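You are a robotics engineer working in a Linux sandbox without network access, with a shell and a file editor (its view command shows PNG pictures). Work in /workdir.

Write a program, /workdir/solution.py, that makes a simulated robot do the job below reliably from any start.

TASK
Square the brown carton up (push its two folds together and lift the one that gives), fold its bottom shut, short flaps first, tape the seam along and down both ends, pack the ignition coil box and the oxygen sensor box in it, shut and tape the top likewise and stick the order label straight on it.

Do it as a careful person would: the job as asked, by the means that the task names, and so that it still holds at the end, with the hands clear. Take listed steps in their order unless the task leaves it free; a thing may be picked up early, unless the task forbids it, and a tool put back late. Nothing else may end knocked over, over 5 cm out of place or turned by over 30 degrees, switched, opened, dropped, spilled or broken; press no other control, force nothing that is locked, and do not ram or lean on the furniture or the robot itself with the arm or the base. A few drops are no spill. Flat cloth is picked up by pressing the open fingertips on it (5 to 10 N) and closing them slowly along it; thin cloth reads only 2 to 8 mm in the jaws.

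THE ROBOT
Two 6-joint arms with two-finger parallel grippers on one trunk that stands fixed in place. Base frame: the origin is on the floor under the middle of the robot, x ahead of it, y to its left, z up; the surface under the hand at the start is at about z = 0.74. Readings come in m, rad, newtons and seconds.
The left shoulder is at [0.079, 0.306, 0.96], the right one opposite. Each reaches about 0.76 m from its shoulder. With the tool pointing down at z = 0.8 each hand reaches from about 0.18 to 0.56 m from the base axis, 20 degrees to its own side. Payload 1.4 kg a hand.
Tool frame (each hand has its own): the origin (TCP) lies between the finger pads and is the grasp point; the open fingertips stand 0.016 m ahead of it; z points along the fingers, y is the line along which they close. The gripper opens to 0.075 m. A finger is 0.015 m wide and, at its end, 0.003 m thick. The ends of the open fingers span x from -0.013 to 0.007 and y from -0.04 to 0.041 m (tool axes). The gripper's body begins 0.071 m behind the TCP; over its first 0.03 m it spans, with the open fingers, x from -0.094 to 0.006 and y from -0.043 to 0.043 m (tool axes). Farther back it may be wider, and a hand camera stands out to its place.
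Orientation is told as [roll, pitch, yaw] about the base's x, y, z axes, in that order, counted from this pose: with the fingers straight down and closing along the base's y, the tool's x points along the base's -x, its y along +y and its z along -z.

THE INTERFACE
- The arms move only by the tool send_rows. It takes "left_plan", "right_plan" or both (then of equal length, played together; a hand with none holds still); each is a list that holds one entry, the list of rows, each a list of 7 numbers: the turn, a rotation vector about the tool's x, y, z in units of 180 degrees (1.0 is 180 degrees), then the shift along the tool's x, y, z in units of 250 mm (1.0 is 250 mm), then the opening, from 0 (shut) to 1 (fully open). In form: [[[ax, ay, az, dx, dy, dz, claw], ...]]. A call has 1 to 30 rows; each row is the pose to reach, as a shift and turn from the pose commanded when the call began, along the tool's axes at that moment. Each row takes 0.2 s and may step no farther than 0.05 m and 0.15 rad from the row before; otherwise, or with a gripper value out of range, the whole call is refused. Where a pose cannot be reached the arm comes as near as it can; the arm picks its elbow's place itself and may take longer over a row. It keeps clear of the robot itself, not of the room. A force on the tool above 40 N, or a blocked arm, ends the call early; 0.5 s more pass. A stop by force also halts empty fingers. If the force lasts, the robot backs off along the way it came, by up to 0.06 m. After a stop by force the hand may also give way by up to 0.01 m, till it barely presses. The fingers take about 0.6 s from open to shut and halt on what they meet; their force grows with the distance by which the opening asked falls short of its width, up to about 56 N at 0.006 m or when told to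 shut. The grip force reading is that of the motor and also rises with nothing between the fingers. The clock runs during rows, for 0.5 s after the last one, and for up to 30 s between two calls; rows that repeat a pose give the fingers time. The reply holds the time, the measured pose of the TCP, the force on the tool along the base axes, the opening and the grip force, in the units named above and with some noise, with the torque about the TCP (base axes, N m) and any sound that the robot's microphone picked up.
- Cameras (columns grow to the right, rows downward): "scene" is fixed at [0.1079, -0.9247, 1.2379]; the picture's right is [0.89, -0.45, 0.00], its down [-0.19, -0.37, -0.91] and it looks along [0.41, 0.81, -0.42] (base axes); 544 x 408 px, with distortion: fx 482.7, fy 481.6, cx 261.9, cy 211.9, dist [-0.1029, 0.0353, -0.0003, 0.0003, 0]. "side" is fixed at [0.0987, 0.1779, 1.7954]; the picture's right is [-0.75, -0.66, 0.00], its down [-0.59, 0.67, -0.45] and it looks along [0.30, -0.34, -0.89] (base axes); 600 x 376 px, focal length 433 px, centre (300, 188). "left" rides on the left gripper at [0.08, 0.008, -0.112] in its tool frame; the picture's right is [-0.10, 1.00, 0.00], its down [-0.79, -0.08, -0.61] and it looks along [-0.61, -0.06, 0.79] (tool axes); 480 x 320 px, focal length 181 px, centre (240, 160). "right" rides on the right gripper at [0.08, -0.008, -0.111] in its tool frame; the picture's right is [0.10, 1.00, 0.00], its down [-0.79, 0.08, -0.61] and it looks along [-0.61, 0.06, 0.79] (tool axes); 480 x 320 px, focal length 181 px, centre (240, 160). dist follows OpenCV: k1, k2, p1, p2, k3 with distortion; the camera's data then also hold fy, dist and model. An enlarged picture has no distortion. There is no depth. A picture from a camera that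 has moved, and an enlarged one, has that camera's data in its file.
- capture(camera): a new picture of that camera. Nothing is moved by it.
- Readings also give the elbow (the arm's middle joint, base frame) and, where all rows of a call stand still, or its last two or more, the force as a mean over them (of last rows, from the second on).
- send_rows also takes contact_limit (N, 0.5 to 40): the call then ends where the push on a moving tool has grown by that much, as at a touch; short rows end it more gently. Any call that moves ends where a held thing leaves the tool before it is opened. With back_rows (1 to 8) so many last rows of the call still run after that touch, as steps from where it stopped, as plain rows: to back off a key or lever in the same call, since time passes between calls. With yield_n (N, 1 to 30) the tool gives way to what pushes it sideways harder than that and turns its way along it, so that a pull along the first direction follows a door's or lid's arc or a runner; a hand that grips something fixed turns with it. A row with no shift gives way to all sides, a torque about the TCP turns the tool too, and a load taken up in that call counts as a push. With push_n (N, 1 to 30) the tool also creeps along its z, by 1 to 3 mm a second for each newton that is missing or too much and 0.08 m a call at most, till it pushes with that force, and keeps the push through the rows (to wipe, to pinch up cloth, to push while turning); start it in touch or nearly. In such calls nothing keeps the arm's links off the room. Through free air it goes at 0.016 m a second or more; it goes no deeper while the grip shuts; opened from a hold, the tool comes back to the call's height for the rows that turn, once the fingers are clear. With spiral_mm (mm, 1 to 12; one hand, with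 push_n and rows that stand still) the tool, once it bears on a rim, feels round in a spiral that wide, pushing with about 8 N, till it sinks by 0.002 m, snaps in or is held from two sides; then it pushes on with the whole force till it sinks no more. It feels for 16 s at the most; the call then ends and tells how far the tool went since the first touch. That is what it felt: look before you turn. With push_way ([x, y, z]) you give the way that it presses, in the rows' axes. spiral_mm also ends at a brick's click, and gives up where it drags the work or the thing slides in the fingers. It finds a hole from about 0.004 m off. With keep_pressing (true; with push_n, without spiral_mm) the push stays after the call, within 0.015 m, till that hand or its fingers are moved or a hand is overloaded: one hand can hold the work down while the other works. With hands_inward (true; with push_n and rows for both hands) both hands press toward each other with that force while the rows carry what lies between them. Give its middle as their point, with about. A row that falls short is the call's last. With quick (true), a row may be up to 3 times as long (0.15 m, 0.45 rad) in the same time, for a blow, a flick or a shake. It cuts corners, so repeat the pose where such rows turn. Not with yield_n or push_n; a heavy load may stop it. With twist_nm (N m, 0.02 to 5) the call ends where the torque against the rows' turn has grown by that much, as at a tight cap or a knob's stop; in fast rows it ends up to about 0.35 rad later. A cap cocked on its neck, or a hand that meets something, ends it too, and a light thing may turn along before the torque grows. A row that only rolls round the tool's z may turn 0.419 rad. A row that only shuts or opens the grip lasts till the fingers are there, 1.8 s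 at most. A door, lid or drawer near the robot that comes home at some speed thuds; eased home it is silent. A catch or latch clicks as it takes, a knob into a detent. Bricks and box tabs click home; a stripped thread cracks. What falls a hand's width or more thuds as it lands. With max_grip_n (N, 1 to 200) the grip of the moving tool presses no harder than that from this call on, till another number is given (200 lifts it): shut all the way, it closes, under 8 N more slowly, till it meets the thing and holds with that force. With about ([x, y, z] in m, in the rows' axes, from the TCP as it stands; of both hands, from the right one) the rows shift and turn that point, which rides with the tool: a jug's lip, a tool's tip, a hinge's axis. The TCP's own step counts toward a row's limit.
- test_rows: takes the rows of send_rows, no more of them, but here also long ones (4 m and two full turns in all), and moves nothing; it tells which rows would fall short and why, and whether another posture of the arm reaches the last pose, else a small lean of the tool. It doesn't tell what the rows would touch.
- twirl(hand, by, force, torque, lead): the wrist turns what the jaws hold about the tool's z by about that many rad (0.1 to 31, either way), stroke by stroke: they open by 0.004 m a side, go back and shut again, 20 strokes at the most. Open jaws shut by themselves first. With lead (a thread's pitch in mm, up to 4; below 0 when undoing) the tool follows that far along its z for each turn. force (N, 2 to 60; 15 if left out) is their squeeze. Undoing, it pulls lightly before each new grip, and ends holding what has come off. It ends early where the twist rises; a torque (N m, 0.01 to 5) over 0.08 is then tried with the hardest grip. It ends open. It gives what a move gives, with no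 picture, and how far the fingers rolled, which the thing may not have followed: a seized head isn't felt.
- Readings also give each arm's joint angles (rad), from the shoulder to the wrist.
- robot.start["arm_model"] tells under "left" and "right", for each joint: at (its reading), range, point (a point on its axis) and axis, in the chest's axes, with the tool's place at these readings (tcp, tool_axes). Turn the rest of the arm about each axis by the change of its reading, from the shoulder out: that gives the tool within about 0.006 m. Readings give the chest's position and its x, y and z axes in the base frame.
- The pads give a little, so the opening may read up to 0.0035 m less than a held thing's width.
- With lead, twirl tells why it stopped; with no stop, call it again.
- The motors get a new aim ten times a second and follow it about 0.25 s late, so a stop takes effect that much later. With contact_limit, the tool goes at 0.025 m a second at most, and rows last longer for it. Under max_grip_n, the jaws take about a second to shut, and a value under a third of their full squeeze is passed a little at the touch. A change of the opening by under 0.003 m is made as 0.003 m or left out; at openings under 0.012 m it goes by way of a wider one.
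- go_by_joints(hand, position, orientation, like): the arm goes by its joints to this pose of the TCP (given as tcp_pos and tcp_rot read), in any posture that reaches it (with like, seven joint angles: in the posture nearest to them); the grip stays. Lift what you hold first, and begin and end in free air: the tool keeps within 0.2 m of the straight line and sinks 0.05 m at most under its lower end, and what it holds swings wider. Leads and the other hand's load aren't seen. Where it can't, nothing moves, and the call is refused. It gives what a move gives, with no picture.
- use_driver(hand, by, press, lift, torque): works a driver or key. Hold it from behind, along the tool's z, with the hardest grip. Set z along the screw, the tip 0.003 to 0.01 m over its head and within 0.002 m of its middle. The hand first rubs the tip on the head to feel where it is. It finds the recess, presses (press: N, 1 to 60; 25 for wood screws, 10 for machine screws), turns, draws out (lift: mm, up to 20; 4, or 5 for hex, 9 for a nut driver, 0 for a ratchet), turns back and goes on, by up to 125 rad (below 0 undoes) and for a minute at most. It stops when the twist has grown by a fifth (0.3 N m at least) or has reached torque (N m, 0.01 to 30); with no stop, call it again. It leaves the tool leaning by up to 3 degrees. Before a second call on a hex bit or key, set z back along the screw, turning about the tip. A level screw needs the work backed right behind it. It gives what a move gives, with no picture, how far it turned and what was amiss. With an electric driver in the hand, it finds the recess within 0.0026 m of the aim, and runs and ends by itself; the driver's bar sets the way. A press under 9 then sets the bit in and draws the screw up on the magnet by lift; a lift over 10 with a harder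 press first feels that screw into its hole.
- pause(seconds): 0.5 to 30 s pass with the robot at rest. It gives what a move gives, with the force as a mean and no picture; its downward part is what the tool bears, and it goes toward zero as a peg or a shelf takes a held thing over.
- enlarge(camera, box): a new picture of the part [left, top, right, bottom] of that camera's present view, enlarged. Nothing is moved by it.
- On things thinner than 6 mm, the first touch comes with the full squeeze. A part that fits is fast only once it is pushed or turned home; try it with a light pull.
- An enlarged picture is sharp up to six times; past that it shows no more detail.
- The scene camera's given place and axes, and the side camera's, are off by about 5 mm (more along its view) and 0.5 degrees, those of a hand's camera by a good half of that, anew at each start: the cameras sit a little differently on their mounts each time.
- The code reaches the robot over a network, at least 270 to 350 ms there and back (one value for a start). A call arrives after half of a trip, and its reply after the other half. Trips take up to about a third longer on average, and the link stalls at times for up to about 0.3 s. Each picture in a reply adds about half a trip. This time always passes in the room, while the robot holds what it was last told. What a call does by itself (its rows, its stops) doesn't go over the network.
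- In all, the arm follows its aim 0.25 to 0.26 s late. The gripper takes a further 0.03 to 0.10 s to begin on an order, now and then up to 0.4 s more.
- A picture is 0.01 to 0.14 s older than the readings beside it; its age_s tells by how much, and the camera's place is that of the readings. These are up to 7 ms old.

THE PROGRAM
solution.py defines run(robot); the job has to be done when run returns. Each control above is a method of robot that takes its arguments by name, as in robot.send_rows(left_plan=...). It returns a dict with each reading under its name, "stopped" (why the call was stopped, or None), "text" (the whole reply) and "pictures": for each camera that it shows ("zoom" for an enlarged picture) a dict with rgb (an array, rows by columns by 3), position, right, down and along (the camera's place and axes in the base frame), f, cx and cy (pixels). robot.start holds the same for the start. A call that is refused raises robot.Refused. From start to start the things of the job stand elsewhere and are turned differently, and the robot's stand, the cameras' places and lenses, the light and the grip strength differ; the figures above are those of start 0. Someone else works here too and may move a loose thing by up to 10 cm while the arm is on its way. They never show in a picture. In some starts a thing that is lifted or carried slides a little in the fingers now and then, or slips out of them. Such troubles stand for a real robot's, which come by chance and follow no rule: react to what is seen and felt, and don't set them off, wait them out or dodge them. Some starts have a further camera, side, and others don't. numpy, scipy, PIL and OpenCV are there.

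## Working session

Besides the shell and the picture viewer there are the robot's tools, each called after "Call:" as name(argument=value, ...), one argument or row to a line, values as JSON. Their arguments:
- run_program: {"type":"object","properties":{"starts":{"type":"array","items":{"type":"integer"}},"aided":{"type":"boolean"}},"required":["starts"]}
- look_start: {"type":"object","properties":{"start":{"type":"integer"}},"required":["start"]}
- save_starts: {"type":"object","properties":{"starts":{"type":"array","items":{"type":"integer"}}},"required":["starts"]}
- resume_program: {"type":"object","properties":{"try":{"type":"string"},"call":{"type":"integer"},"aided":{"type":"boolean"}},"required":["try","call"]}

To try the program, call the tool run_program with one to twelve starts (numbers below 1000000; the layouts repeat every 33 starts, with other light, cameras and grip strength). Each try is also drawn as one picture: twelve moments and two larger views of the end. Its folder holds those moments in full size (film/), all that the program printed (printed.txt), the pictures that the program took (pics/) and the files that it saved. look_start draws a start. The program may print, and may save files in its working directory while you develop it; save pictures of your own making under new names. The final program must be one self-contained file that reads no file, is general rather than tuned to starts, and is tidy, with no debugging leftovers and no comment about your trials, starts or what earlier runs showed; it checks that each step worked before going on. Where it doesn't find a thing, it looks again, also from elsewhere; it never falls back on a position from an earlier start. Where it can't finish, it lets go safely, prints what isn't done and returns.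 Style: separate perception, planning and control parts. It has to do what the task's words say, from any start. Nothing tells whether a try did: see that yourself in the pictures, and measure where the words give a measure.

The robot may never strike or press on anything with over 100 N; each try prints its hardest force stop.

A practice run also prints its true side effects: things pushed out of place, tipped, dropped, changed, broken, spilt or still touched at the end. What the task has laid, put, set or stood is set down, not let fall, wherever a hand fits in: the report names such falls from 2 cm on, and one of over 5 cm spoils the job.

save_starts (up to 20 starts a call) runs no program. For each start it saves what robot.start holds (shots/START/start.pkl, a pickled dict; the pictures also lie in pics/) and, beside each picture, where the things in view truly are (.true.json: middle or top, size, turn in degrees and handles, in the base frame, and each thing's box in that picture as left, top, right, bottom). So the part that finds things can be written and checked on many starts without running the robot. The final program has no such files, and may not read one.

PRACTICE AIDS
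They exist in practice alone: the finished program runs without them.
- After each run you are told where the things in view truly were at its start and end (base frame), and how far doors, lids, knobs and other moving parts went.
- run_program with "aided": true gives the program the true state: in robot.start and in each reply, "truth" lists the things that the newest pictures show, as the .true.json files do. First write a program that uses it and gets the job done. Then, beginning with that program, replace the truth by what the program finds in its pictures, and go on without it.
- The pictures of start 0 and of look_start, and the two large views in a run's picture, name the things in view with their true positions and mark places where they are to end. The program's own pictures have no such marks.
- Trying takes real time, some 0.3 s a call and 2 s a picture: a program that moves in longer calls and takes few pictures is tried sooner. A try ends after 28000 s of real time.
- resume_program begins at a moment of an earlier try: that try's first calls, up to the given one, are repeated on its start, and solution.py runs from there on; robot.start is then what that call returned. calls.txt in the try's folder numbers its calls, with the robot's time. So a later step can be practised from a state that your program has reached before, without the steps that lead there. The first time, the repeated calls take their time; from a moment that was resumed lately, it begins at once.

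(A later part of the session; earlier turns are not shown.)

```bash
cd /workdir && cat src/d_strokes.py; cat tools/dry.py
```

```text
def tan(degrees):
    return math.tan(rad(degrees))


def dragging(hand, start, goal, spot, press=7, pull=3):
    """A fingertip presses on a spot of a thing and leads it from the start to the goal."""
    def at(F, height, force=NONE):
        point = apply(F, spot) + Z * height
        out = unit((point - hand.kin.base) * (1, 1, 0))
        return eased(hand, touch(np.eye(4), tool_axes(out * 0.15 - Z, -out), point, force, width=0))
    frames = [blend(start, goal, s) for s in np.linspace(0, 1, 7)]
    ways = [unit(apply(B, spot) - apply(A, spot) + 0.002 * Z) * (1, 1, 0) for A, B in zip(frames, frames[1:])]
    return ([at(start, 0.04), at(start, 0.004), at(start, 0, -press * Z)]
            + [at(F, 0, pull * way - press * Z) for F, way in zip(frames[1:], ways)] + [at(goal, 0), at(goal, 0.05)])


def hooking(hand, thing, end, camera):
    """The shut fingers go behind one end of the thing and draw it toward the shoulder."""
    far, axes = -np.sign(apply(inv(thing.frame), hand.kin.base)[1]), tool_axes(-Z, X * camera)
    return [eased(hand, touch(thing.frame, axes, end + (0, far * (thing.width / 2 + y), z), at=NONE, width=0), NONE)
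            for y, z in ((0.012, 0.09), (0.012, 0.03), (0.012, 0), (-0.06, 0), (-0.045, 0.07))]


class Squaring:
    """The left fingertip stops the left fold, while the right fold is pushed against it and lifted in the right jaws' notch."""
    END, LEFT_TIP, RIGHT_TIP = (LENGTH + WIDTH) / 2, TIP - 0.003 * Y, TIP + 0.007 * Y

    def __init__(self, frame):
        self.left_frame = self.right_frame = frame

    @staticmethod
    def axes(lean, forward):
        return rot(Y, -rad(forward)) @ rot(X, rad(lean)) @ DOWN

    def left(self, push, lean=30, out=0.0, up=0.0):
        return touch(self.left_frame, self.axes(-lean, 5), vec(0, self.END + out, 0.003 + up),
                     vec(0, -push, 0 if up else -5), self.LEFT_TIP, width=0)

    def right(self, angle, push, lift, lean=45, out=0.0, up=0.0):
        turn = rot(X, -rad(angle))
        return touch(self.right_frame, self.axes(lean, 3 + angle / 10), vec(0, WIDTH - self.END, 0.004 + up) - turn @ Y * (WIDTH + out),
                     turn @ (0, push, lift), self.RIGHT_TIP, width=0.008)

    def feel(self, left, right, angle):
        """Takes the places of the folds from fingertips that touch them and the table."""
        self.left_frame = shifted(self.left_frame, left.point(self.LEFT_TIP) - apply(self.left(0).T, self.LEFT_TIP))
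        self.right_frame = shifted(self.right_frame, right.point(self.RIGHT_TIP) - apply(self.right(angle, 0, 0).T, self.RIGHT_TIP))

    def opening(self, angle):
        start = [row for row in ((2, 22, -2), (8, 22, 0.8), (14, 16, 1), (22, 11, 1.2), (33, 9, 1.4), (45, 8, 1.6)) if row[0] >= angle]
        arc = [row for row in ((60, 4, 7, 45), (75, 2.5, 8, 45), (90, 1, 10, 45), (103, 0.5, 12, 40)) if row[0] >= angle]
        return ([self.left(push * math.cos(rad(a)), 30 - a / 6) for a, push, _ in start] + [self.left(push, 24) for _, push, _, _ in arc],
                [self.right(*row) for row in start] + [self.right(a, push, 1.7, lean) for a, _, push, lean in arc])

    def overbending(self):
        """Past square, so that the tube springs back to square."""
        return ([self.right(*row) for row in ((115, 11, 1.8, 33), (127, 8, 2, 26), (140, 4.5, 2, 20), (152, 2, 2, 15))]
                + [self.right(a, 0, 0, 15, out) for a, out in ((135, 0.005), (120, 0.01), (105, 0.02), (95, 0.04))])


def sliding(hand, start, goal):
    """A fingertip at the foot of a side wall; the right one is the higher, so that the tube stays open."""
    left, lean, height = (1, 32, 0.007) if hand.side == 'left' else (-1, 48, 0.018)

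    def at(F, out=0.0, up=0.0, push=0.0):
        return eased(hand, touch(F, Squaring.axes(-left * lean, 5), vec(-0.01, WIDTH / 2 + left * (0.111 + out), height + up), -Y * left * push, width=0))
    return [at(start, 0.03, 0.12), at(start, 0.015), at(start), at(start, push=4), at(goal, push=4), at(goal), at(goal, 0.012), at(goal, 0.03, 0.17)]


def by_upper_flap(F, crease, pitch, back=0.05, **more):
    """The jaws hold the flap that points at the robot, with its crease at that place of the frame F."""
    return touch(F, tool_axes(rot(Y, rad(pitch)) @ X, -Y), vec(*crease), at=Z * back, **more)


def onto_upper_flap(F, crease):
    return ([by_upper_flap(F, crease + (-0.02, 0, 0.09), 45, 0.09, width=OPEN)]
            + [by_upper_flap(F, crease + (x, 0, z), 25) for x, z in ((-0.055, 0.012), (-0.045, -0.013), (0, -0.018))]
            + [by_upper_flap(F, crease, 15, width=0.019)])


def vaulting(start, crease, end, length):
    """The tube is lifted till it hangs by its flap, and tipped onto its other end."""
    rise = math.hypot(WIDTH, length) + 0.02 - crease[2]
    lift = [by_upper_flap(start, crease + (x, y, rise * share), pitch)
            for x, y, share, pitch in ((0, 0.008, 0.38, 38), (0.01, 0.016, 0.77, 60), (0.02, 0.016, 1, 78))]
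    return lift + [by_upper_flap(end, rot(Y, -rad(tilt)) @ (WIDTH, y, length) + (-WIDTH / 2, 0, up), 78)
                   for tilt, y, up in ((18, 0, 0.025), (16, 0.003, 0), (8, 0.008, 0), (0, 0.012, 0))]


def ramping(hand, crease, depth, swivel):
    """The slanted back of the shut fingers folds a short flap in, and their tip bends it on into the tube."""
    def at(point, lean, force=NONE, up_finger=0.0):
        contact = vec(-0.003 - up_finger, 0, 0.016 - up_finger)
        axes = tool_axes(-Z - X * tan(lean), rot(Z, rad(swivel)) @ -X)
        return eased(hand, touch(crease, axes, vec(*point), vec(*force), contact, width=0), contact)
    folding = [at((0.003, 0, height), 30, up_finger=0.014) for height in (0.125, 0.087)]
    folding += [at(rot(Y, rad(a)) @ (-0.002, 0, FLAP), lean, (down * tan(45 - lean), 0, -down), 0.014)
                for a, lean, down in ((0, 30, 7), (20, 30, 8), (40, 30, 8), (55, 33, 7), (70, 36, 6), (85, 38, 6))]
    folding += [at((x, 0, z), lean, (-out, 0, -down)) for x, z, lean, down, out in
                ((0.057, 0.002, 20, 6, 0), (0.057, 0, 0, 6, 0), (0.054, -0.015, 0, 5, 0), (0.052, -depth, 0, 4, 1))]
    return folding + [at((0.054, 0, -0.02), 0, -2 * Z), at((0.057, 0, 0), 0), at((0.057, 0, 0.035), 0), at((0.057, 0, 0.1), 15)]


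def by_flap_end(crease, angle, pitch, torque=0.0, out=0.0, **more):
    """The jaws hold a long flap from its left end, so lightly set in that they miss the flap opposite."""
    up, end = rot(Y, rad(angle)) @ Z, Y * np.sign(crease[:3, 1] @ (-0.5, 1, 0))
    point, force = up * 0.068 + end * (LENGTH / 2 - 0.029 + 0.0004 * pitch + out), -Z * (torque / 0.15 + 1.5 * bool(torque))
    return touch(crease, tool_axes(-end - up * tan(pitch), -up), point - up * tan(pitch) * 0.02, force,
                 torque=Y * torque + np.cross(end * 0.05 - point, force), **more)


def onto_flap(crease, angle, pitch):
    return [by_flap_end(crease, angle, pitch, out=0.065, width=OPEN if angle < 25 else 0.03), by_flap_end(crease, angle, pitch)]


def rolling_over(crease, angle, pitch):
    """A long flap is rolled nearly flat, and back to where it will rest."""
    rolls = ((15, 0.2), (32, 0.4), (45, 0.5), (60, 0.55), (70, 0.55), (77, 0.55), (45, 0))
    return [*onto_flap(crease, angle, pitch), *[by_flap_end(crease, max(a, angle), pitch, torque) for a, torque in rolls],
            by_flap_end(crease, 45, pitch, out=0.055)]


def leading(crease, angle, pitch, shift):
    return [*onto_flap(crease, angle, pitch), *[by_flap_end(blend(crease, shift @ crease, s), angle, pitch) for s in (1 / 3, 2 / 3, 1)],
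            by_flap_end(shifted(shift @ crease, 0.004 * Z), angle, pitch, out=0.055)]


def bridging(top, height, press=0.0):
    """One fingertip on each short flap."""
    return touch(top, tool_axes(X * tan(28) - Z, -X), vec(0.015, 0, height), -Z * press, width=OPEN)


def straddling(top, height, press=0.0, width=OPEN, across=0.0, along=0.06):
    """One fingertip on each long flap."""
    return touch(top, tool_axes(-Z - Y * tan(33), Y), vec(across, along, height), -Z * press, width=width)


def steadying(top, height, press=0.0, push=0.0):
    """The shut fingers hold the carton down beside the gun's track."""
    return touch(top, tool_axes((-tan(38), -tan(40), -1), Y), vec(0.056, 0, height), vec(0, push, -press), width=0)


def shutting(top, ajar):
    rows = ((0.045, 0), (0.038, 3, 0.065), (0.03, 7, 0.05), (0.022, 11, 0.04), (0.012, 15, 0.033)) if ajar else ((0.02, 0, 0.03), (0.002, 2, 0.03))
    return [straddling(top, *row) for row in ((0.06, 0), *rows, (0.004, 19, 0.03))]


def stepping_aside(top):
    return [straddling(top, 0.008, 0, 0.03), straddling(top, 0.04, 0, 0.03), straddling(top, 0.04, 0, 0, 0.09, 0.04),
            steadying(top, 0.03), steadying(top, 0.002, 3), steadying(top, 0.002, 18)]


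class Taping:
    """The gun's roller runs up one end wall, along the seam and down the other; it passes the corners in the air."""
    END, TOP, DEPTH, GIVE = 0.1215, 0.014, -0.048, 0.0004

    def __init__(self, top, grasp):
        self.top, self.grasp, self.roller = top, grasp, apply(inv(grasp), Gun.ROLLER)

    def at(self, along, height, lean, push=0.0, press=0.0):
        axes = rot(X, -rad(lean)) @ tool_axes(-X, -Z) @ self.grasp[:3, :3]
        return touch(self.top, axes, vec(0, along + self.GIVE * push, height), vec(0, push, -press), self.roller)

    def miss(self, hand):
        """How far the roller lies from its aim, in the carton's axes."""
        return (hand.point(self.roller) - apply(hand.aim.T, self.roller)) @ self.top[:3, :3]

    def feel(self, hand, axis):
        """Takes the place of a face from the roller that presses on it."""
        if abs(self.miss(hand) @ axis) > 0.018:
            raise Setback('the roller has not met the carton')
        self.top = self.top @ pose(np.eye(3), self.miss(hand) * axis)

    def onto_first_end(self):
        return [self.at(-0.16, -0.02, -3), self.at(-0.14, self.DEPTH, -3), self.at(-self.END, self.DEPTH, -3), self.at(-self.END, self.DEPTH, -3, 6)]

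    def onto_top(self):
        return [self.at(-self.END, self.DEPTH, -3, 6), self.at(-self.END, -0.012, -3, 6), self.at(-0.126, -0.012, -3), self.at(-0.14, 0, -2),
                self.at(-0.135, 0.03, 0), self.at(-0.097, 0.032, 3), self.at(-0.097, self.TOP, 3), self.at(-0.097, self.TOP, 3, 0, 7)]

    def to_middle(self):
        return [self.at(-0.097, self.TOP, 3, 0.5, 7), self.at(-0.01, self.TOP, 5, 0.5, 7)]

    def to_corner(self):
        return [self.at(0.045, self.TOP, 25, 1, 7), self.at(0.086, self.TOP, 45, 1.2, 6.5)]

    def round_corner(self):
        return [self.at(0.099, self.TOP, 48, 1.2, 6), self.at(0.106, 0.024, 50), self.at(0.142, 0.024, 54), self.at(0.142, -0.018, 56)]

    def onto_second_end(self):
        return [self.at(self.END, -0.018, 56), self.at(self.END, -0.018, 56, -6)]

    def cutting(self):
        return [self.at(self.END, -0.018, 56, -6)] + [self.at(self.END, self.DEPTH, lean, -6, 1) for lean in (56, 46, 38, 30)]

    def leaving(self):
        return [self.at(0.15, self.DEPTH, 35), self.at(0.15, 0.06, 30), self.at(0.05, 0.09, 15)]


def turning(hand, top, out=0.0, up=0.0, push=0.0):
    """A fingertip near a corner of the end wall on the hand's own side."""
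    left, axes = (1, tool_axes(-Z - Y * 0.55, -X)) if hand.side == 'left' else (-1, tool_axes(-Z + Y * 0.1, Y))
    return eased(hand, touch(top, axes, vec(0.055 * left, (0.112 + out) * left, up - 0.02), -Y * push * left, width=0))


def pinching(hand, F, x, z, out=0.0, push=0.0):
    """A fingertip that points at an end wall, as a pivot for the carton."""
    left, way = (1, (0.15, -0.8, -0.56)) if hand.side == 'left' else (-1, (0.3, 0.8, -0.52))
    return eased(hand, touch(F, tool_axes(way, -X), vec(x, (0.109 + out) * left, z), vec(0, -left, 0.06) * push, width=0))


def packing(hand, item, frame, first, camera):
    """The first item is set against the far wall, the second beside it; camera is the sign of the camera's end."""
    tilt, entry, across = (22, 0.014, 0.062 - item.width / 2) if first else (6, -0.008, item.width / 2 - 0.041)
    axes = rot(Y, -rad(tilt)) @ rot(Z, camera * math.pi / 2) @ grasp_at(NONE, Item.LEAN)[:3, :3]
    floor = 2 * BOARD + item.handle[2] * math.cos(rad(tilt)) + item.width / 2 * math.sin(rad(tilt))
    return [eased(hand, touch(frame, axes, vec(x, 0.015 * camera, floor + height), at=NONE), NONE)
            for x, height in ((entry, 0.2), (entry, 0.16), (entry, 0.12), (across, 0.06), (across, 0.002))]


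def label_grasps():
    """The jaws, one above the other, at the near end of a label that lies along x."""
    for pitch, swivel, camera in itertools.product((5, 10, 15, 20, 25), (0, 15, -15, 30, -30, 45, -45, 60, -60), (1, -1)):
        way = rot(Z, rad(swivel)) @ X
        yield touch(np.eye(4), tool_axes(way - Z * tan(pitch), np.cross(Z, way) * camera), -0.04 * X).T


def by_label_end(F, grasp, back, up, width=None):
    return Aim(F @ shifted(grasp, Z * up - unit(grasp[:3, 2] * (1, 1, 0)) * back), width=width)


def lifting_label(F, grasp):
    return [by_label_end(F, grasp, *row) for row in ((0.04, 0.05, 0.036), (0.025, 0.004), (0, 0), (0.005, 0.02), (0.01, 0.1), (0.01, 0.18))]


def laying_label(F, grasp):
    return [by_label_end(F, grasp, *row) for row in ((0, 0.14), (0, 0.07), (0, 0.02), (0, 0.024, 0.015), (0.03, 0.03), (0.05, 0.08))]


def dabbing(hand, F, along, height, press=0.0):
    """Two fingertips side by side on a label that lies along the x of F."""
    return eased(hand, touch(F, tool_axes(-Z - X * 0.1, -X), vec(along, 0, height), -Z * press, width=0.032))
"""kinematic dry run of the job on the saved layouts: dry.py [-v] [-from k] STARTS"""
exec(open('/workdir/tools/lib.py').read())
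import traceback
LAY=pickle.load(open('/workdir/tools/layouts.pkl','rb'))
LAY[0]['things']['tape gun']=vec(.587,-.612,0); LAY[15]['things']['tape gun']=vec(.533,-.565,-.1)
class Mock:
    class Refused(Exception): pass
    def __init__(s,n):
        s.start=start(n); s.t=0; s.calls=0
        s.T={h:pose(from_rpy(s.start[h+'_tcp_rot']),s.start[h+'_tcp_pos']) for h in K}
    def rep(s):
        s.calls+=1; r=dict(stopped=None,text='')
        for h in s.job.rig.hands:
            T=h.kin.fk(h.wanted); r[h.side+'_tcp_pos']=T[:3,3]; r[h.side+'_tcp_rot']=to_rpy(T[:3,:3]); r[h.side+'_gripper_width']=max(s.w.get(h.side,.075),s.held)
        return r
    w={}; held=.003
    def send_rows(s,**k):
        for h in K:
            if h+'_plan' in k:
                rows=k[h+'_plan'][0]; T0=s.T[h]; assert len(rows)<=30
                for r in rows:
                    T=T0@pose(from_rotvec(np.array(r[:3])*np.pi),np.array(r[3:6])*.25); d,a=gap(T,s.T[h]); assert d<=0.05 and a<=0.15,(d,a); s.T[h]=T; s.w[h]=r[6]*.075
        s.t+=.2*len(rows)+.9; return s.rep()
    def go_by_joints(s,**k): return s.rep()
    def pause(s,seconds): s.t+=seconds; return s.rep()
STAT={}
def note(k,v): STAT[k]=min(STAT.get(k,9),v)
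_play=Rig.play
def play(self,plans,**o):
    job=self.robot.job; n=len(next(iter(plans.values()))); B={}; mine={}
    for h in self.hands:
        Q=np.array([h.kin.ik(a.T)[0] for a in plans.get(h,[h.aim]*n)]); B[h]=arm_balls(h.kin,Q,h.balls())
        if h in plans:
            c=h.side[0]; M=[h.posture(a) for a in plans[h]]; mine['m'+c]=min(m[2].min() for m in M)
            bl=job.blocks(job.carton,*([TAKING] if TAKING else []))
            if bl: mine['obst'+c]=min((b.distance(B[h][0])-B[h][1]).min() for b in bl)
            mine['body'+c]=clearance(h.kin,np.array([m[1] for m in M]),hand_balls(h.width),[],floor=0).min()
            mine['cam'+c]=(B[h][0][:,[*range(8),31,32,35],2]-B[h][1][[*range(8),31,32,35]]).min()-TABLE
            if sys._getframe(1).f_code.co_name=='travel' and job.on_table and n>8: mine['cart'+c]=(job.carton.blocks()[0].distance(B[h][0])-B[h][1])[2:-4].min()
    (P,a),(S,b)=B.values(); mine['arms']=(np.linalg.norm(P[:,:,None]-S[:,None],axis=3)-a[:,None]-b).min()
    for k,v in mine.items(): note(k,v)
    if VERB and bad(mine):
        f=[x for x in traceback.extract_stack() if 'f_job' in x.filename and x.name not in('go','travel')][-1]; print('       line',f.lineno,f.line[:70],bad(mine))
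    return _play(self,plans,**o)
Rig.play=play
def bad(d): return ' '.join('%s=%.3f'%(k,v) for k,v in d.items() if v<(.012 if k[0]=='m' else .008))
TAKING=None
for nm in ('take','put','seize'):
    def wrapf(f,nm=nm):
        def g(self,hand,*a):
            global TAKING; old=TAKING; TAKING=a[0] if nm!='put' else hand.load; self.rig.robot.held=TAKING.width
            try: return f(self,hand,*a)
            finally: TAKING=old; self.rig.robot.held=.003
        return g
    setattr(Job,nm,wrapf(getattr(Job,nm)))
def see(self,*a,**k): self.rig.robot.looks+=1
Job.see=see
if os.path.exists('/workdir/tools/dry_extra.py'): exec(open('/workdir/tools/dry_extra.py').read())
def make(n):
    m=Mock(n); m.looks=0; job=m.job=Job(m)
    job.on_table=[job.carton,*job.items,job.feeder,job.gun,job.leaflet]
    for t,k in zip(job.on_table,('carton','coil','sensor','label feeder','tape gun','leaflet')): t.state=np.r_[LAY[n]['things'][k],t.state[len(LAY[n]['things'][k]):]]
    job.edge=LAY[n]['edge']; job.choose_spot()
    for h in job.rig.hands: job.watch(h)
    return m,job
args=sys.argv[1:]; VERB='-v' in args; args=[a for a in args if a!='-v']; upto=99
if args and args[0]=='-to': upto=int(args[1]); args=args[2:]
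if __name__=='__main__':
  for n in map(int,args):
    t0=time.time(); m,job=make(n); out=[]
    for i,(name,f,*a) in list(enumerate(job.steps()))[1:upto+1]:
        STAT.clear(); t1=time.time()
        try:
            for k in range(3):
                try: f(*a); break
                except Setback as e:
                    if 'lay where' not in str(e) or k==2: raise
                    out.append('HOOK '+str(e)[4:12])
        except Setback as e:
            x=[x for x in traceback.extract_tb(e.__traceback__) if 'f_job' in x.filename and x.name not in('go','travel')][-1]
            out.append('%d %s FAIL %s line %d'%(i,f.__name__,e,x.lineno)); break
        if f.__name__=='lay_label' and STAT['obstl']>-.002: del STAT['obstl']
        if bad(STAT) or time.time()-t1>8: out.append('%d %s %s (%.0fs)'%(i,f.__name__,bad(STAT),time.time()-t1))
    print(n,round(job.spot[0],3),getattr(m,'hops',''),'%d calls %d looks %.0f s cpu %.0f |'%(m.calls,m.looks,m.t,time.time()-t0),' | '.join(out),flush=True)
```

```bash
cd /workdir && cat src/c_vision.py
```

```text
def ramp_up(v, low, high):
    return np.clip((v - low) / (high - low), 0, 1)


def sample(image, U):
    U = np.clip(U, -9, 9999).astype(np.float32)
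    if not U.size:
        return np.zeros(U.shape[:-1], np.float32)
    flat = U.reshape(len(U), -1, 2)
    return cv2.remap(image, flat[..., 0], flat[..., 1], cv2.INTER_LINEAR, borderMode=cv2.BORDER_CONSTANT).reshape(U.shape[:-1])


def grid(x, y, step, z):
    return np.stack(np.meshgrid(np.arange(x[0], x[1] + 1e-6, step), np.arange(y[0], y[1] + 1e-6, step), z), -1)[:, :, 0]


class Picture:
    """A picture with its camera's pose, its colours and the depth of what hides the view."""

    def __init__(self, data, camera):
        self.camera, self.rgb, self.arm, self.grey = camera, data['rgb'], None, None
        u, _, v = np.linalg.svd(np.column_stack([data['right'], data['down'], data['along']]))
        self.told = self.T = pose(u @ v, data['position'])
        self.focal = vec(data['f'], data.get('fy', data['f']))
        self.centre = vec(data['cx'], data['cy']) - 0.5
        self.dist = data.get('dist', [0] * 5)
        self.size = self.rgb.shape[1::-1]
        r, g, b = cv2.split(np.log(cv2.GaussianBlur(self.rgb.astype(np.float32), (0, 0), 0.6) + 12))
        self.light, self.warm, self.green = (r + g + b) / 3, r - b, g - (r + b) / 2
        self.free = np.full(self.light.shape, 9, np.float32)
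        self.maps = {}

    def bend(self, x, y):
        k1, k2, p1, p2, k3 = self.dist
        r = np.minimum(x * x + y * y, 1.5)
        g = 1 + k1 * r + k2 * r * r + k3 * r ** 3
        return np.stack([x * g + 2 * p1 * x * y + p2 * (r + 2 * x * x), y * g + p1 * (r + 2 * y * y) + 2 * p2 * x * y], -1)

    def project(self, P, T=None):
        T = self.T if T is None else T
        C = (np.asarray(P) - T[:3, 3]) @ T[:3, :3]
        depth = np.maximum(C[..., 2], 0.005)
        return self.bend(C[..., 0] / depth, C[..., 1] / depth) * self.focal + self.centre

    def rays(self, U):
        want = p = (U - self.centre) / self.focal
        for _ in range(3):
            p = p + want - self.bend(p[..., 0], p[..., 1])
        D = np.concatenate([p, np.ones_like(p[..., :1])], -1) @ self.T[:3, :3].T
        return D / np.linalg.norm(D, axis=-1, keepdims=True)

    def range_to(self, P):
        return np.linalg.norm(P - self.T[:3, 3], axis=-1)

    def shows(self, P):
        return sample(self.free, self.project(P)) > self.range_to(P)

    def hide(self, balls, blocks):
        """Notes how far the view reaches before it meets one of these."""
        w, h = self.size[0] // 4, self.size[1] // 4
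        U = (np.stack(np.meshgrid(np.arange(w), np.arange(h)), -1) + 0.5) * self.size / (w, h) - 0.5
        rays, offset = self.rays(U.reshape(-1, 2)), balls[:, :3] - self.T[:3, 3]
        along = rays @ offset.T
        inside = balls[:, 3] ** 2 - (offset ** 2).sum(1) + along ** 2
        depth = np.where((inside > 0) & (along > 0), along - np.sqrt(np.abs(inside)), 9).min(-1)
        depth = np.min([depth] + [block.depth(self.T[:3, 3], rays) for block in blocks], 0).reshape(h, w).astype(np.float32)
        self.free = cv2.erode(cv2.resize(depth, self.size, interpolation=cv2.INTER_NEAREST), np.ones((5, 5)),
                              borderType=cv2.BORDER_CONSTANT, borderValue=0)

    def table_colour(self):
        """Brightness and hue of the commonest colour where the table lies, if enough of it shows."""
        P = grid((0.33, 0.7), (-0.6, 0.35), 0.01, TABLE).reshape(-1, 3)
        U = self.project(P[self.shows(P)])
        if len(U) < 50:
            return []
        C = np.column_stack([sample(c, U) for c in (self.light, self.warm, self.green)])
        C = C[((C > (np.percentile(C[:, 0], 80) - 0.6, -0.16, -0.05)) & (C < (5.48, 0.29, 0.07))).all(1)]
        return [np.median(C[C[:, 1] < np.percentile(C[:, 1], 15) + 0.1], 0)] if len(C) >= 200 else []

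    def colour(self, name):
        """How much each pixel looks like that colour, from 0 to 1."""
        if name not in self.maps:
            light, warm, green = self.light - self.grey[0], self.warm - self.grey[1], self.green - self.grey[2]
            self.maps[name] = {
                'brown': lambda: ramp_up(warm, 0.09, 0.24) * ramp_up(green / np.maximum(warm, 0.2), -0.2, -0.1),
                'red': lambda: ramp_up(warm / 2 - green, 0.12, 0.32) * ramp_up(green / np.maximum(warm, 0.2), -0.1, -0.25),
                'blue': lambda: ramp_up(-warm, 0.12, 0.32) * ramp_up(green + warm / 2, 0.05, -0.03),
                'green': lambda: ramp_up(green - np.abs(warm) / 5, 0.04, 0.15),
                'white': lambda: ramp_up(light, 0.05, 0.25) * ramp_up(np.abs(warm + self.grey[1] / 2), 0.27, 0.17) * ramp_up(np.abs(green), 0.12, 0.06),
            }[name]().astype(np.float32)
        return self.maps[name]


def first_hit(picture, U, parts, poses):
    """For each pixel: the distance to the nearest part, its index and its normal."""
    rays, eye = picture.rays(U), picture.T[:3, 3]
    hits = [part.hit((eye - T[:3, 3]) @ T[:3, :3], rays @ T[:3, :3]) for part, T in zip(parts, poses)]
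    depth = np.array([d for d, _ in hits])
    index, each = depth.argmin(0), np.arange(len(U))
    return depth[index, each], index, np.array([n @ T[:3, :3].T for (_, n), T in zip(hits, poses)])[index, each]


class Edges:
    """Points on the edges of the parts that a picture should show."""

    def __init__(self, picture, parts, poses, unseen_too=False):
        self.picture, rows = picture, []
        for k, (part, T) in enumerate(zip(parts, poses)):
            eye = (picture.T[:3, 3] - T[:3, 3]) @ T[:3, :3]
            facing = part.normals @ eye > part.offsets
            for a, b, f, g in part.edges:
                if facing[f] != facing[g] or (facing[f] and part.normals[f] @ part.normals[g] < 0.5):
                    A, B = part.corners[a], part.corners[b]
                    sweep = np.cross(unit(A - eye), unit(B - eye))
                    count = int(min(np.linalg.norm(sweep) * picture.focal[0] / 6, np.linalg.norm(B - A) / 0.007) + 0.5)
                    out = T[:3, :3] @ unit(sweep) * np.sign(sweep @ (A - part.corners.mean(0)) + 1e-12)
                    rows += [(k, *(A + (B - A) * (i + 0.5) / count), *out) for i in range(count)]
        rows = np.array(rows).reshape(-1, 7)
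        self.part, self.local, self.out = rows[:, 0].astype(int), rows[:, 1:4], rows[:, 4:]
        P = self.points(poses)
        self.U, self.depth = picture.project(P), picture.range_to(P)
        self.normal = picture.project(P + self.out * 1e-4) - self.U
        self.normal /= np.linalg.norm(self.normal, axis=1, keepdims=True) + 1e-12
        (d0, _, _), (d1, k1, n1), (d2, k2, n2) = (first_hit(picture, self.U + s * self.normal, parts, poses) for s in (-0.01, -1.3, 1.3))
        colours = np.array([part.colour for part in parts])
        self.colour = colours[self.part]
        self.outline = np.isinf(d2) | (colours[k2] != self.colour)
        d3, k3, _ = first_hit(picture, self.U + 4 * self.normal, parts, poses)
        step = self.outline | ((n1 * n2).sum(1) < 0.95) | (np.minimum(d2, 9) - self.depth > 0.02)
        self.outline &= (np.isinf(d3) | (colours[k3] != self.colour)) & (self.colour != 'grey')
        keep = (d0 > self.depth - 0.002) & step & (unseen_too | picture.shows(P))
        for name in ('part', 'local', 'out', 'U', 'depth', 'normal', 'colour', 'outline'):
            setattr(self, name, getattr(self, name)[keep])

    def points(self, poses):
        T = np.array(poses)[self.part]
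        return np.einsum('nij,nj->ni', T[:, :3, :3], self.local) + T[:, :3, 3]

    def offsets(self, poses, camera):
        return ((self.picture.project(self.points(poses), camera) - self.U) * self.normal).sum(1)

    def evidence(self, reach):
        """How much the picture looks like each edge, pixel by pixel across it."""
        picture, k = self.picture, np.arange(-reach, reach + 1)[None, :, None]
        if not len(self.U):
            return np.zeros((0, 2 * reach + 1), np.float32)
        line = self.U[:, None] + k * self.normal[:, None]
        beside = self.normal[:, None, ::-1] * (1.5, -1.5)

        def profile(image, kernel):
            return cv2.filter2D(sum(sample(image, line + s * beside) for s in (-1, 0, 1)) / 3, -1, np.float32([kernel]))
        slope = np.abs(profile(picture.light, (1, 0, -1)))
        peak = slope / (slope + 0.05) * (slope / (cv2.dilate(slope, np.ones((1, 3))) + 1e-6)) ** 3 * ramp_up(slope, 0.01, 0.03)
        score = 0.6 * peak
        for name in set(self.colour[self.outline]):
            step = np.clip(profile(picture.colour(name), (0.2, 0.3, 0.5, 0, -0.5, -0.3, -0.2)), 0, 1)
            rows = self.outline & (self.colour == name)
            score[rows] = (step ** 2 * (0.6 + 0.6 * peak) + 0.2 * peak)[rows]
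        return score * (sample(picture.free, line) > self.depth[:, None])


def settle(J, evidence, prior, mean, starts, widths):
    """From each start, the change that draws the edges onto the evidence; gives the best and its information."""
    reach = evidence.shape[1] // 2
    k, rows = np.arange(-reach, reach + 1, dtype=np.float32), np.arange(len(J))
    trust = min(0.6, 120 / max(len(J), 1))
    for width in widths:
        kernel = np.exp(-0.5 * (k[np.abs(k) <= 3 * width + 1] / width) ** 2)[None]
        mass, moment = (cv2.filter2D(e, -1, kernel, borderType=cv2.BORDER_CONSTANT) for e in (evidence, evidence * k))
        for _ in range(4):
            at = np.clip(starts @ J.T + reach, 0, 2 * reach - 1e-3)
            i, part = at.astype(int), at % 1
            m, s = (t[rows, i] * (1 - part) + t[rows, i + 1] * part for t in (mass, moment))
            weight = trust * m / (m + 0.3 + 0.1 * width) / max(width / 2, 0.8) ** 2
            information = (J.T * weight[:, None]) @ J + prior
            starts = np.linalg.solve(information, ((weight * s / (m + 1e-9)) @ J + prior @ mean)[..., None])[..., 0]
    score = trust * np.log1p(m / 0.4).sum(1) - 0.5 * (((starts - mean) @ prior) * (starts - mean)).sum(1)
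    return starts[score.argmax()], information[score.argmax()]


def fit(things, spreads, pictures, doubt):
    """Moves the things' states and the cameras until the edges match.

    doubt is the covariance of the poses of a held thing and the cameras. Gives their twists, the covariance of states and
    twists, and for each part and each picture how many points of the outline were found and how many sought.
    """
    parts = [part for thing in things for part in thing.parts]
    cuts = np.cumsum([len(thing.state) for thing in things])
    first, cameras = np.concatenate([thing.state for thing in things]), [p.T for p in pictures]
    covariance = block_diag(np.diag(np.maximum(np.concatenate(spreads), 1e-5) ** 2), doubt)
    prior, root, n = np.linalg.inv(covariance), np.linalg.cholesky(covariance), cuts[-1]

    def posed(x):
        return [T for thing, state in zip(things, np.split(first + x[:n], cuts)) for T in thing.poses(state)]

    def aimed(x):
        return [nudged(T, twist) for T, twist in zip(cameras, x[n:].reshape(-1, 6))]
    x, rng = np.zeros(len(prior)), np.random.default_rng(0)
    for scatter, count, widths in ((1, 40, (12, 7, 4, 2.5)), (0.4, 16, (6, 3, 1.5)), (0, 1, (2, 1.2)), (0, 1, (1,))):
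        poses = posed(x)
        for picture, T in zip(pictures, aimed(x)):
            picture.T = T
        edges = [Edges(picture, parts, poses) for picture in pictures]
        J = []
        for i, step in enumerate(np.eye(len(x)) * 1e-4):
            moved = posed(x + step) if i < n else poses
            J.append(np.concatenate([e.offsets(moved, T) for e, T in zip(edges, aimed(x + step))]) / 1e-4)
        J = np.array(J).T
        if len(J) < 10:
            return np.zeros(len(doubt)), covariance, np.zeros((2, len(parts), len(pictures)))
        reach = int(min(110, 8 + 3 * widths[0] + 2.5 * scatter * np.median(np.linalg.norm(J @ root, axis=1))))
        evidence = np.vstack([e.evidence(reach) for e in edges])
        starts = rng.normal(size=(count, len(x))) @ root.T * scatter * np.linspace(0, 1.5, count)[:, None]
        change, information = settle(J, evidence, prior, -x, starts, widths)
        x = x + change
    for thing, state in zip(things, np.split(first + x[:n], cuts)):
        thing.state = state
    for picture, T in zip(pictures, aimed(x)):
        picture.T = T
    found = evidence[:, reach - 2:reach + 3].max(1) > 0.25
    counts = np.zeros((2, len(parts), len(pictures)))
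    for i, (e, hits) in enumerate(zip(edges, np.split(found, np.cumsum([len(e.U) for e in edges])))):
        counts[..., i] = [np.bincount(e.part, weights, len(parts)) for weights in (e.outline & hits, e.outline)]
    return x[-len(doubt):], np.linalg.inv(information), counts


def swing(thing, index, pictures):
    """Turns a flap to the angle at which its edges stand out most, if that is clearly another one."""
    def agreement(angle):
        state = np.where(np.arange(len(thing.state)) == index, angle, thing.state)
        hits = np.vstack([Edges(picture, thing.parts, thing.poses(state)).evidence(12).reshape(-1, 5, 5).max(2) for picture in pictures])
        return (np.minimum(hits, 0.4) @ (-0.25, -0.15, 1, -0.15, -0.25) - 0.06).sum() - 4 * min(abs(angle - thing.state[index]) / 0.3, 1), state
    thing.state = max(map(agreement, np.radians(np.arange(-8, 96, 4))), key=lambda result: result[0])[1]


def likely_places(thing, pictures, count=3):
    """Places over the table where a patch of the first part's colour and size shows."""
    patch = thing.patch()
    P = grid((0.12, 0.95), (-0.85, 0.5), 0.01, patch[:, 2].mean())
    seen = [p.shows(P) for p in pictures]
    share = sum(sample(p.colour(thing.parts[0].colour), p.project(P)) * s for p, s in zip(pictures, seen)) / (sum(seen) + 0.5)
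    size = np.linalg.norm(patch[:, :2].std(0)) / 0.025
    blob = cv2.GaussianBlur(share ** 2, (0, 0), size) - cv2.GaussianBlur(share ** 2, (0, 0), 2 * size)
    peaks = np.where(blob >= cv2.dilate(blob, np.ones((11, 11))), blob, -1).ravel()
    return P.reshape(-1, 3)[np.argsort(-peaks)[:count], :2], apply(inv(thing.frame), patch.mean(0))


def search(thing, pictures):
    """Puts the thing where its outline fits the pictures best, anywhere on the table."""
    places, middle = likely_places(thing, pictures)
    margin = 0.03 * np.linalg.norm(np.ptp(np.vstack(thing.corners()), axis=0)) + 0.003
    shifts = grid(both(5 * margin), both(5 * margin), margin, 0).reshape(-1, 1, 3)
    best = -np.inf, thing.state
    for place in places:
        for yaw in np.radians(thing.yaws):
            state = np.r_[place - (rot(Z, yaw) @ middle)[:2], yaw, thing.state[3:]]
            poses, score = thing.poses(state), np.zeros(len(shifts))
            for picture in (p for p in pictures if p.shows(vec(*place, TABLE + middle[2]) + 2 * shifts).any()):
                edges = Edges(picture, thing.parts, poses, unseen_too=True)
                chosen = np.flatnonzero(edges.outline)[::edges.outline.sum() // 50 + 1]
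                for name in set(edges.colour[chosen]):
                    rows = chosen[edges.colour[chosen] == name]
                    P, out = edges.points(poses)[rows] + shifts, edges.out[rows] * margin
                    inside, outside = (sample(picture.colour(name), picture.project(P + s * out)) for s in (-1, 1))
                    score += ((inside - outside * 0.8 - 0.1) * picture.shows(P)).sum(1) / len(chosen)
            if score.max() > best[0]:
                state[:2] += shifts[score.argmax(), 0, :2]
                best = score.max(), state
    thing.state = best[1]


def table_edge(pictures, things):
    """The table's near edge as a frame whose x points onto the table: the nearest clear line before the things."""
    along = np.arange(-0.6, 0.35, 0.01)
    depths, slopes = np.arange(0.12, 0.42, 0.002), np.arange(-0.3, 0.3, 0.005)
    P = grid((-0.1, 0.64), (along[0], along[-1]), 0.002, TABLE)
    votes, seen = 0, 0.3
    for picture in pictures:
        U, shown = picture.project(P), cv2.erode(picture.shows(P).astype(np.float32), np.ones((3, 15)))
        slope = sum(np.abs(cv2.filter2D(cv2.blur(sample(c, U), (1, 5)), -1, np.float32([(-1, -1, 0, 1, 1)]))) * w
                    for c, w in ((picture.light, 1), (picture.warm, 2)))
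        slope = np.maximum(slope - cv2.blur(slope, (21, 1)), 0)
        votes, seen = votes + cv2.dilate(slope / (slope + 0.06), np.ones((1, 3))) * shown, seen + shown
    votes = (votes / seen)[::5].astype(np.float32)
    lines = depths[:, None, None] + slopes[:, None] * along
    support = votes[np.arange(len(along)), np.round((lines + 0.1) / 0.002).astype(int)].mean(-1)
    for thing in things:
        support *= depths[:, None] + slopes * thing.state[1] < thing.state[0] - 0.02
    i, j = np.unravel_index((support * (1 + 3 * depths[:, None])).argmax(), support.shape)
    return flat_pose(depths[i], 0, -math.atan(slopes[j]))


def tape_contrast(carton, pictures):
    """How much warmer in hue than the board beside it the track is: down one end, along the seam and down the other end."""
    def contrast(picture, along, height, normal):
        P = apply(top, [(x * side, along, height) for x in (0.008, 0.013, 0.038, 0.045) for side in (1, -1)])
        if picture.shows(P).all() and unit(picture.T[:3, 3] - P[0]) @ top[:3, :3] @ normal > 0.25:
            return sample(picture.warm, picture.project(P)) @ np.repeat((0.25, -0.25), 4)
        return np.nan
    top, end, depths = carton.top, LENGTH / 2 + BOARD, (-0.041, -0.024, -0.008)
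    track = [(-end, z, -Y) for z in depths] + [(y, BOARD / 2, Z) for y in np.linspace(*both(0.097), 12)] + [(end, z, Y) for z in depths[::-1]]
    return np.fmax.reduce([[contrast(picture, *spot) for spot in track] for picture in pictures])


def area_inside(item, carton, pictures):
    """The share of the item's top that shows in the open carton."""
    P = apply(carton.frame, grid(both(WIDTH / 2), both(LENGTH / 2), 0.005, item.size[2] + 2 * BOARD).reshape(-1, 3))
    shown = [sample(p.colour(item.parts[0].colour), p.project(P))
             * (first_hit(p, p.project(P), carton.parts, carton.poses(carton.state))[0] > p.range_to(P)) for p in pictures]
    return (np.max(shown, 0) > 0.4).sum() * 0.005 ** 2 / (item.size[0] * item.size[1])


class Calibration:
    """A Kalman filter for how far the arms and the cameras truly lie from their readings."""
    OFFSET, DRIFT, FLEX, BASE, MOUNT = slice(0, 6), slice(6, 12), slice(12, 14), slice(14, 17), slice(17, 23)
    ARM_DOUBT = [rad(1.8)] * 6 + [rad(0.15)] * 6 + [0.0003, 0.0015] + [0.005] * 3 + [0.002] * 3 + [rad(0.3)] * 3
    CAMERA_DOUBT = [0.006] * 3 + [rad(0.5)] * 3
    NOISE = [0.0007] * 3 + [rad(0.12)] * 3
    GIVE = vec(0.0012, 0.007)

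    def __init__(self):
        self.where = {'left': np.arange(23), 'right': 23 + np.arange(23), 'scene': 46 + np.arange(6), 'side': 52 + np.arange(6)}
        self.first = np.square(self.ARM_DOUBT * 2 + self.CAMERA_DOUBT * 2)
        self.x, self.P = 0 * self.first, np.diag(self.first)

    def of(self, name):
        return self.x[self.where[name]]

    def joint_errors(self, side, torque):
        x = self.of(side)
        return x[self.OFFSET] + x[self.DRIFT] + np.repeat(self.GIVE + x[self.FLEX], 3) * torque

    def base_error(self, side):
        return self.of(side)[self.BASE]

    def forget(self, side, travel):
        """The part of an arm's error that belongs to its posture fades as the joints travel."""
        keep = np.ones(len(self.x))
        keep[self.where[side][self.DRIFT]] = math.exp(-travel / 2)
        self.x, self.P = self.x * keep, self.P * np.outer(keep, keep) + np.diag(self.first * (1 - keep ** 2))

    def slopes(self, side, kin, q, torque, point=None):
        """How the shift of a point on the tool, and the tool's turn, depend on the errors."""
        J, H = kin.jacobian(q + self.joint_errors(side, torque), point), np.zeros((6, len(self.x)))
        H[:, self.where[side][:self.MOUNT.start]] = np.hstack([J, J, (J * torque).reshape(6, 2, 3).sum(2), np.eye(6, 3)])
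        return H

    def aim(self, picture):
        """Gives the picture its camera's likeliest pose, and tells how that depends on the errors."""
        x, T, H = self.of(picture.camera), picture.told, np.zeros((6, len(self.x)))
        if picture.arm:
            kin, q, torque = picture.arm
            T = shifted(kin.fk(q + self.joint_errors(picture.camera, torque)) @ inv(kin.fk(q)) @ T, x[self.BASE])
            H = self.slopes(picture.camera, *picture.arm, T[:3, 3])
        axes = H[:, self.where[picture.camera][-6:]] = np.kron(np.eye(2), T[:3, :3] if picture.arm else np.eye(3))
        picture.T = nudged(T, axes @ x[-6:])
        return H

    def doubt(self, H):
        return H @ self.P @ H.T + np.diag(np.square(self.NOISE * (len(H) // 6)))

    def learn(self, H, doubt, twists, covariance):
        gain = self.P @ H.T @ np.linalg.inv(doubt)
        self.x, self.P = self.x + gain @ twists, self.P + gain @ (covariance - doubt) @ gain.T


class Eyes:
    """Takes pictures, finds the things in them and keeps the calibration up to date."""

    def __init__(self, robot, hands, calibration):
        self.robot, self.hands, self.calibration = robot, {hand.side: hand for hand in hands}, calibration
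        self.first = {name: Picture(data, name) for name, data in robot.start['pictures'].items()}
        self.mounts = {side: inv(hand.kin.fk(hand.q)) @ self.first[side].told for side, hand in self.hands.items()}
        self.fixed = [name for name in self.first if name not in self.hands]
        self.greys = {name: [] for name in self.first}

    def place(self, picture, blocks):
        """Sets the camera's pose, and marks what the robot and the blocks hide."""
        hand = self.hands.get(picture.camera)
        picture.arm = hand and (hand.kin, hand.kin.ik(picture.told @ inv(self.mounts[hand.side]))[0], hand.torque)
        self.calibration.aim(picture)
        balls = []
        for other in self.hands.values():
            P, r = arm_balls(other.kin, other.kin.ik(other.pose)[0][None], hand_balls(other.width))
            balls.append(np.c_[P[0], r][:-3] if other is hand else np.c_[P[0], r + 0.01])
        picture.hide(np.vstack(balls), [*TRUNK, *blocks])
        return picture

    def preview(self, camera, blocks):
        """A stand-in for the picture that the camera would take now."""
        picture, hand = self.first[camera], self.hands.get(camera)
        if hand:
            picture.told = hand.kin.fk(hand.q) @ self.mounts[camera]
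        return self.place(picture, blocks)

    def picture(self, camera, blocks=()):
        picture = self.place(Picture(self.robot.capture(camera=camera)['pictures'][camera], camera), blocks)
        self.greys[camera] += picture.table_colour()
        greys = self.greys[camera] or [(np.median(picture.light), 0.05, 0.01)]
        picture.grey = np.median(greys, 0)
        picture.grey[0] += np.clip(greys[-1][0] - picture.grey[0], -0.15, 0.1)
        return picture

    def pictures(self, thing, blocks, most=3):
        """New pictures from the cameras that have the best view of the thing."""
        def worth(camera):
            return Edges(self.preview(camera, blocks), thing.parts, thing.poses(thing.state)).outline.sum()
        worths = {camera: worth(camera) for camera in self.first}
        cameras = [*self.hands, *sorted(self.fixed, key=worths.get, reverse=True)]
        return [self.picture(camera, blocks) for camera in [c for c in cameras if worths[c] >= 0.3 * max(worths.values())][:most]]

    def aim(self, pictures):
        return np.vstack([self.calibration.aim(picture) for picture in pictures])

    def doubt(self, thing, pictures):
        """How the poses of the cameras, and of the thing if it is held, depend on the errors; and their covariance."""
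        H, slip = self.aim(pictures), 0
        if isinstance(thing, Held):
            hand, slip = thing.hand, np.pad(thing.slip, (0, len(H)))
            H = np.vstack([self.calibration.slopes(hand.side, hand.kin, hand.q, hand.torque), H])
        return H, self.calibration.doubt(H) + slip

    def match(self, things, spreads, pictures):
        """Fits the things to the pictures, without those that disagree; gives the share of the outline found, or 0."""
        states, pictures = [thing.state for thing in things], list(pictures)
        owners = np.repeat(things, [len(thing.parts) for thing in things])
        while pictures:
            H, doubt = self.doubt(things[-1], pictures)
            twists, covariance, (found, sought) = fit(things, spreads, pictures, doubt)
            by_picture = (found.sum(0) + 4) / (sought.sum(0) + 6)
            if by_picture.min() > 0.5 and all(thing.agrees(found[owners == thing].sum(1), sought[owners == thing].sum(1)) for thing in things):
                self.calibration.learn(H, doubt, twists, covariance[-len(H):, -len(H):])
                return found.sum() / sought.sum()
            for thing, state in zip(things, states):
                thing.state = state
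            if by_picture.max() < 0.75:
                break
            del pictures[by_picture.argmin()]
        return 0

    def follow(self, thing, spread, pictures):
        """Fits a thing that is about where it is thought to be; flaps in doubt are tried at all angles."""
        state, loose = thing.state, [i for i in range(4, len(spread)) if spread[i] >= Carton.LOOSE and isinstance(thing, Carton)]
        if loose:
            fit([thing], [spread], pictures, self.doubt(thing, pictures)[1])
            for index in loose:
                swing(thing, index, pictures)
        found = self.match([thing], [spread], pictures)
        thing.state = thing.state if found else state
        return found

    def find(self, thing, pictures):
        """Searches the whole table for the thing, in each shape that it may have."""
        calibration = self.calibration
        results = [(0, thing.state, calibration.x, calibration.P)]
        for thing.state in thing.shapes():
            calibration.x, calibration.P = results[0][2:]
            self.aim(pictures)
            search(thing, pictures)
            found = self.follow(thing, thing.spread(0.015, 0.15, *thing.play), pictures)
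            results.append((found, thing.state, calibration.x, calibration.P))
            if found > 0.8:
                break
        found, thing.state, calibration.x, calibration.P = max(results, key=lambda result: result[0])
        return found

    def locate(self, thing, spread, pictures):
        return self.follow(thing, spread, pictures) or self.find(thing, pictures)

    def settle_stance(self, carton, pictures):
        """Decides whether the carton has come into its new stance or is still in the former one."""
        results = []
        for carton.stance, carton.taped, carton.state in ((carton.stance, carton.taped, carton.state), carton.former):
            results.append((self.find(carton, pictures), carton.stance, carton.taped, carton.state))
        found, carton.stance, carton.taped, carton.state = max(results)
        carton.former = None if found else carton.former
        return found
```

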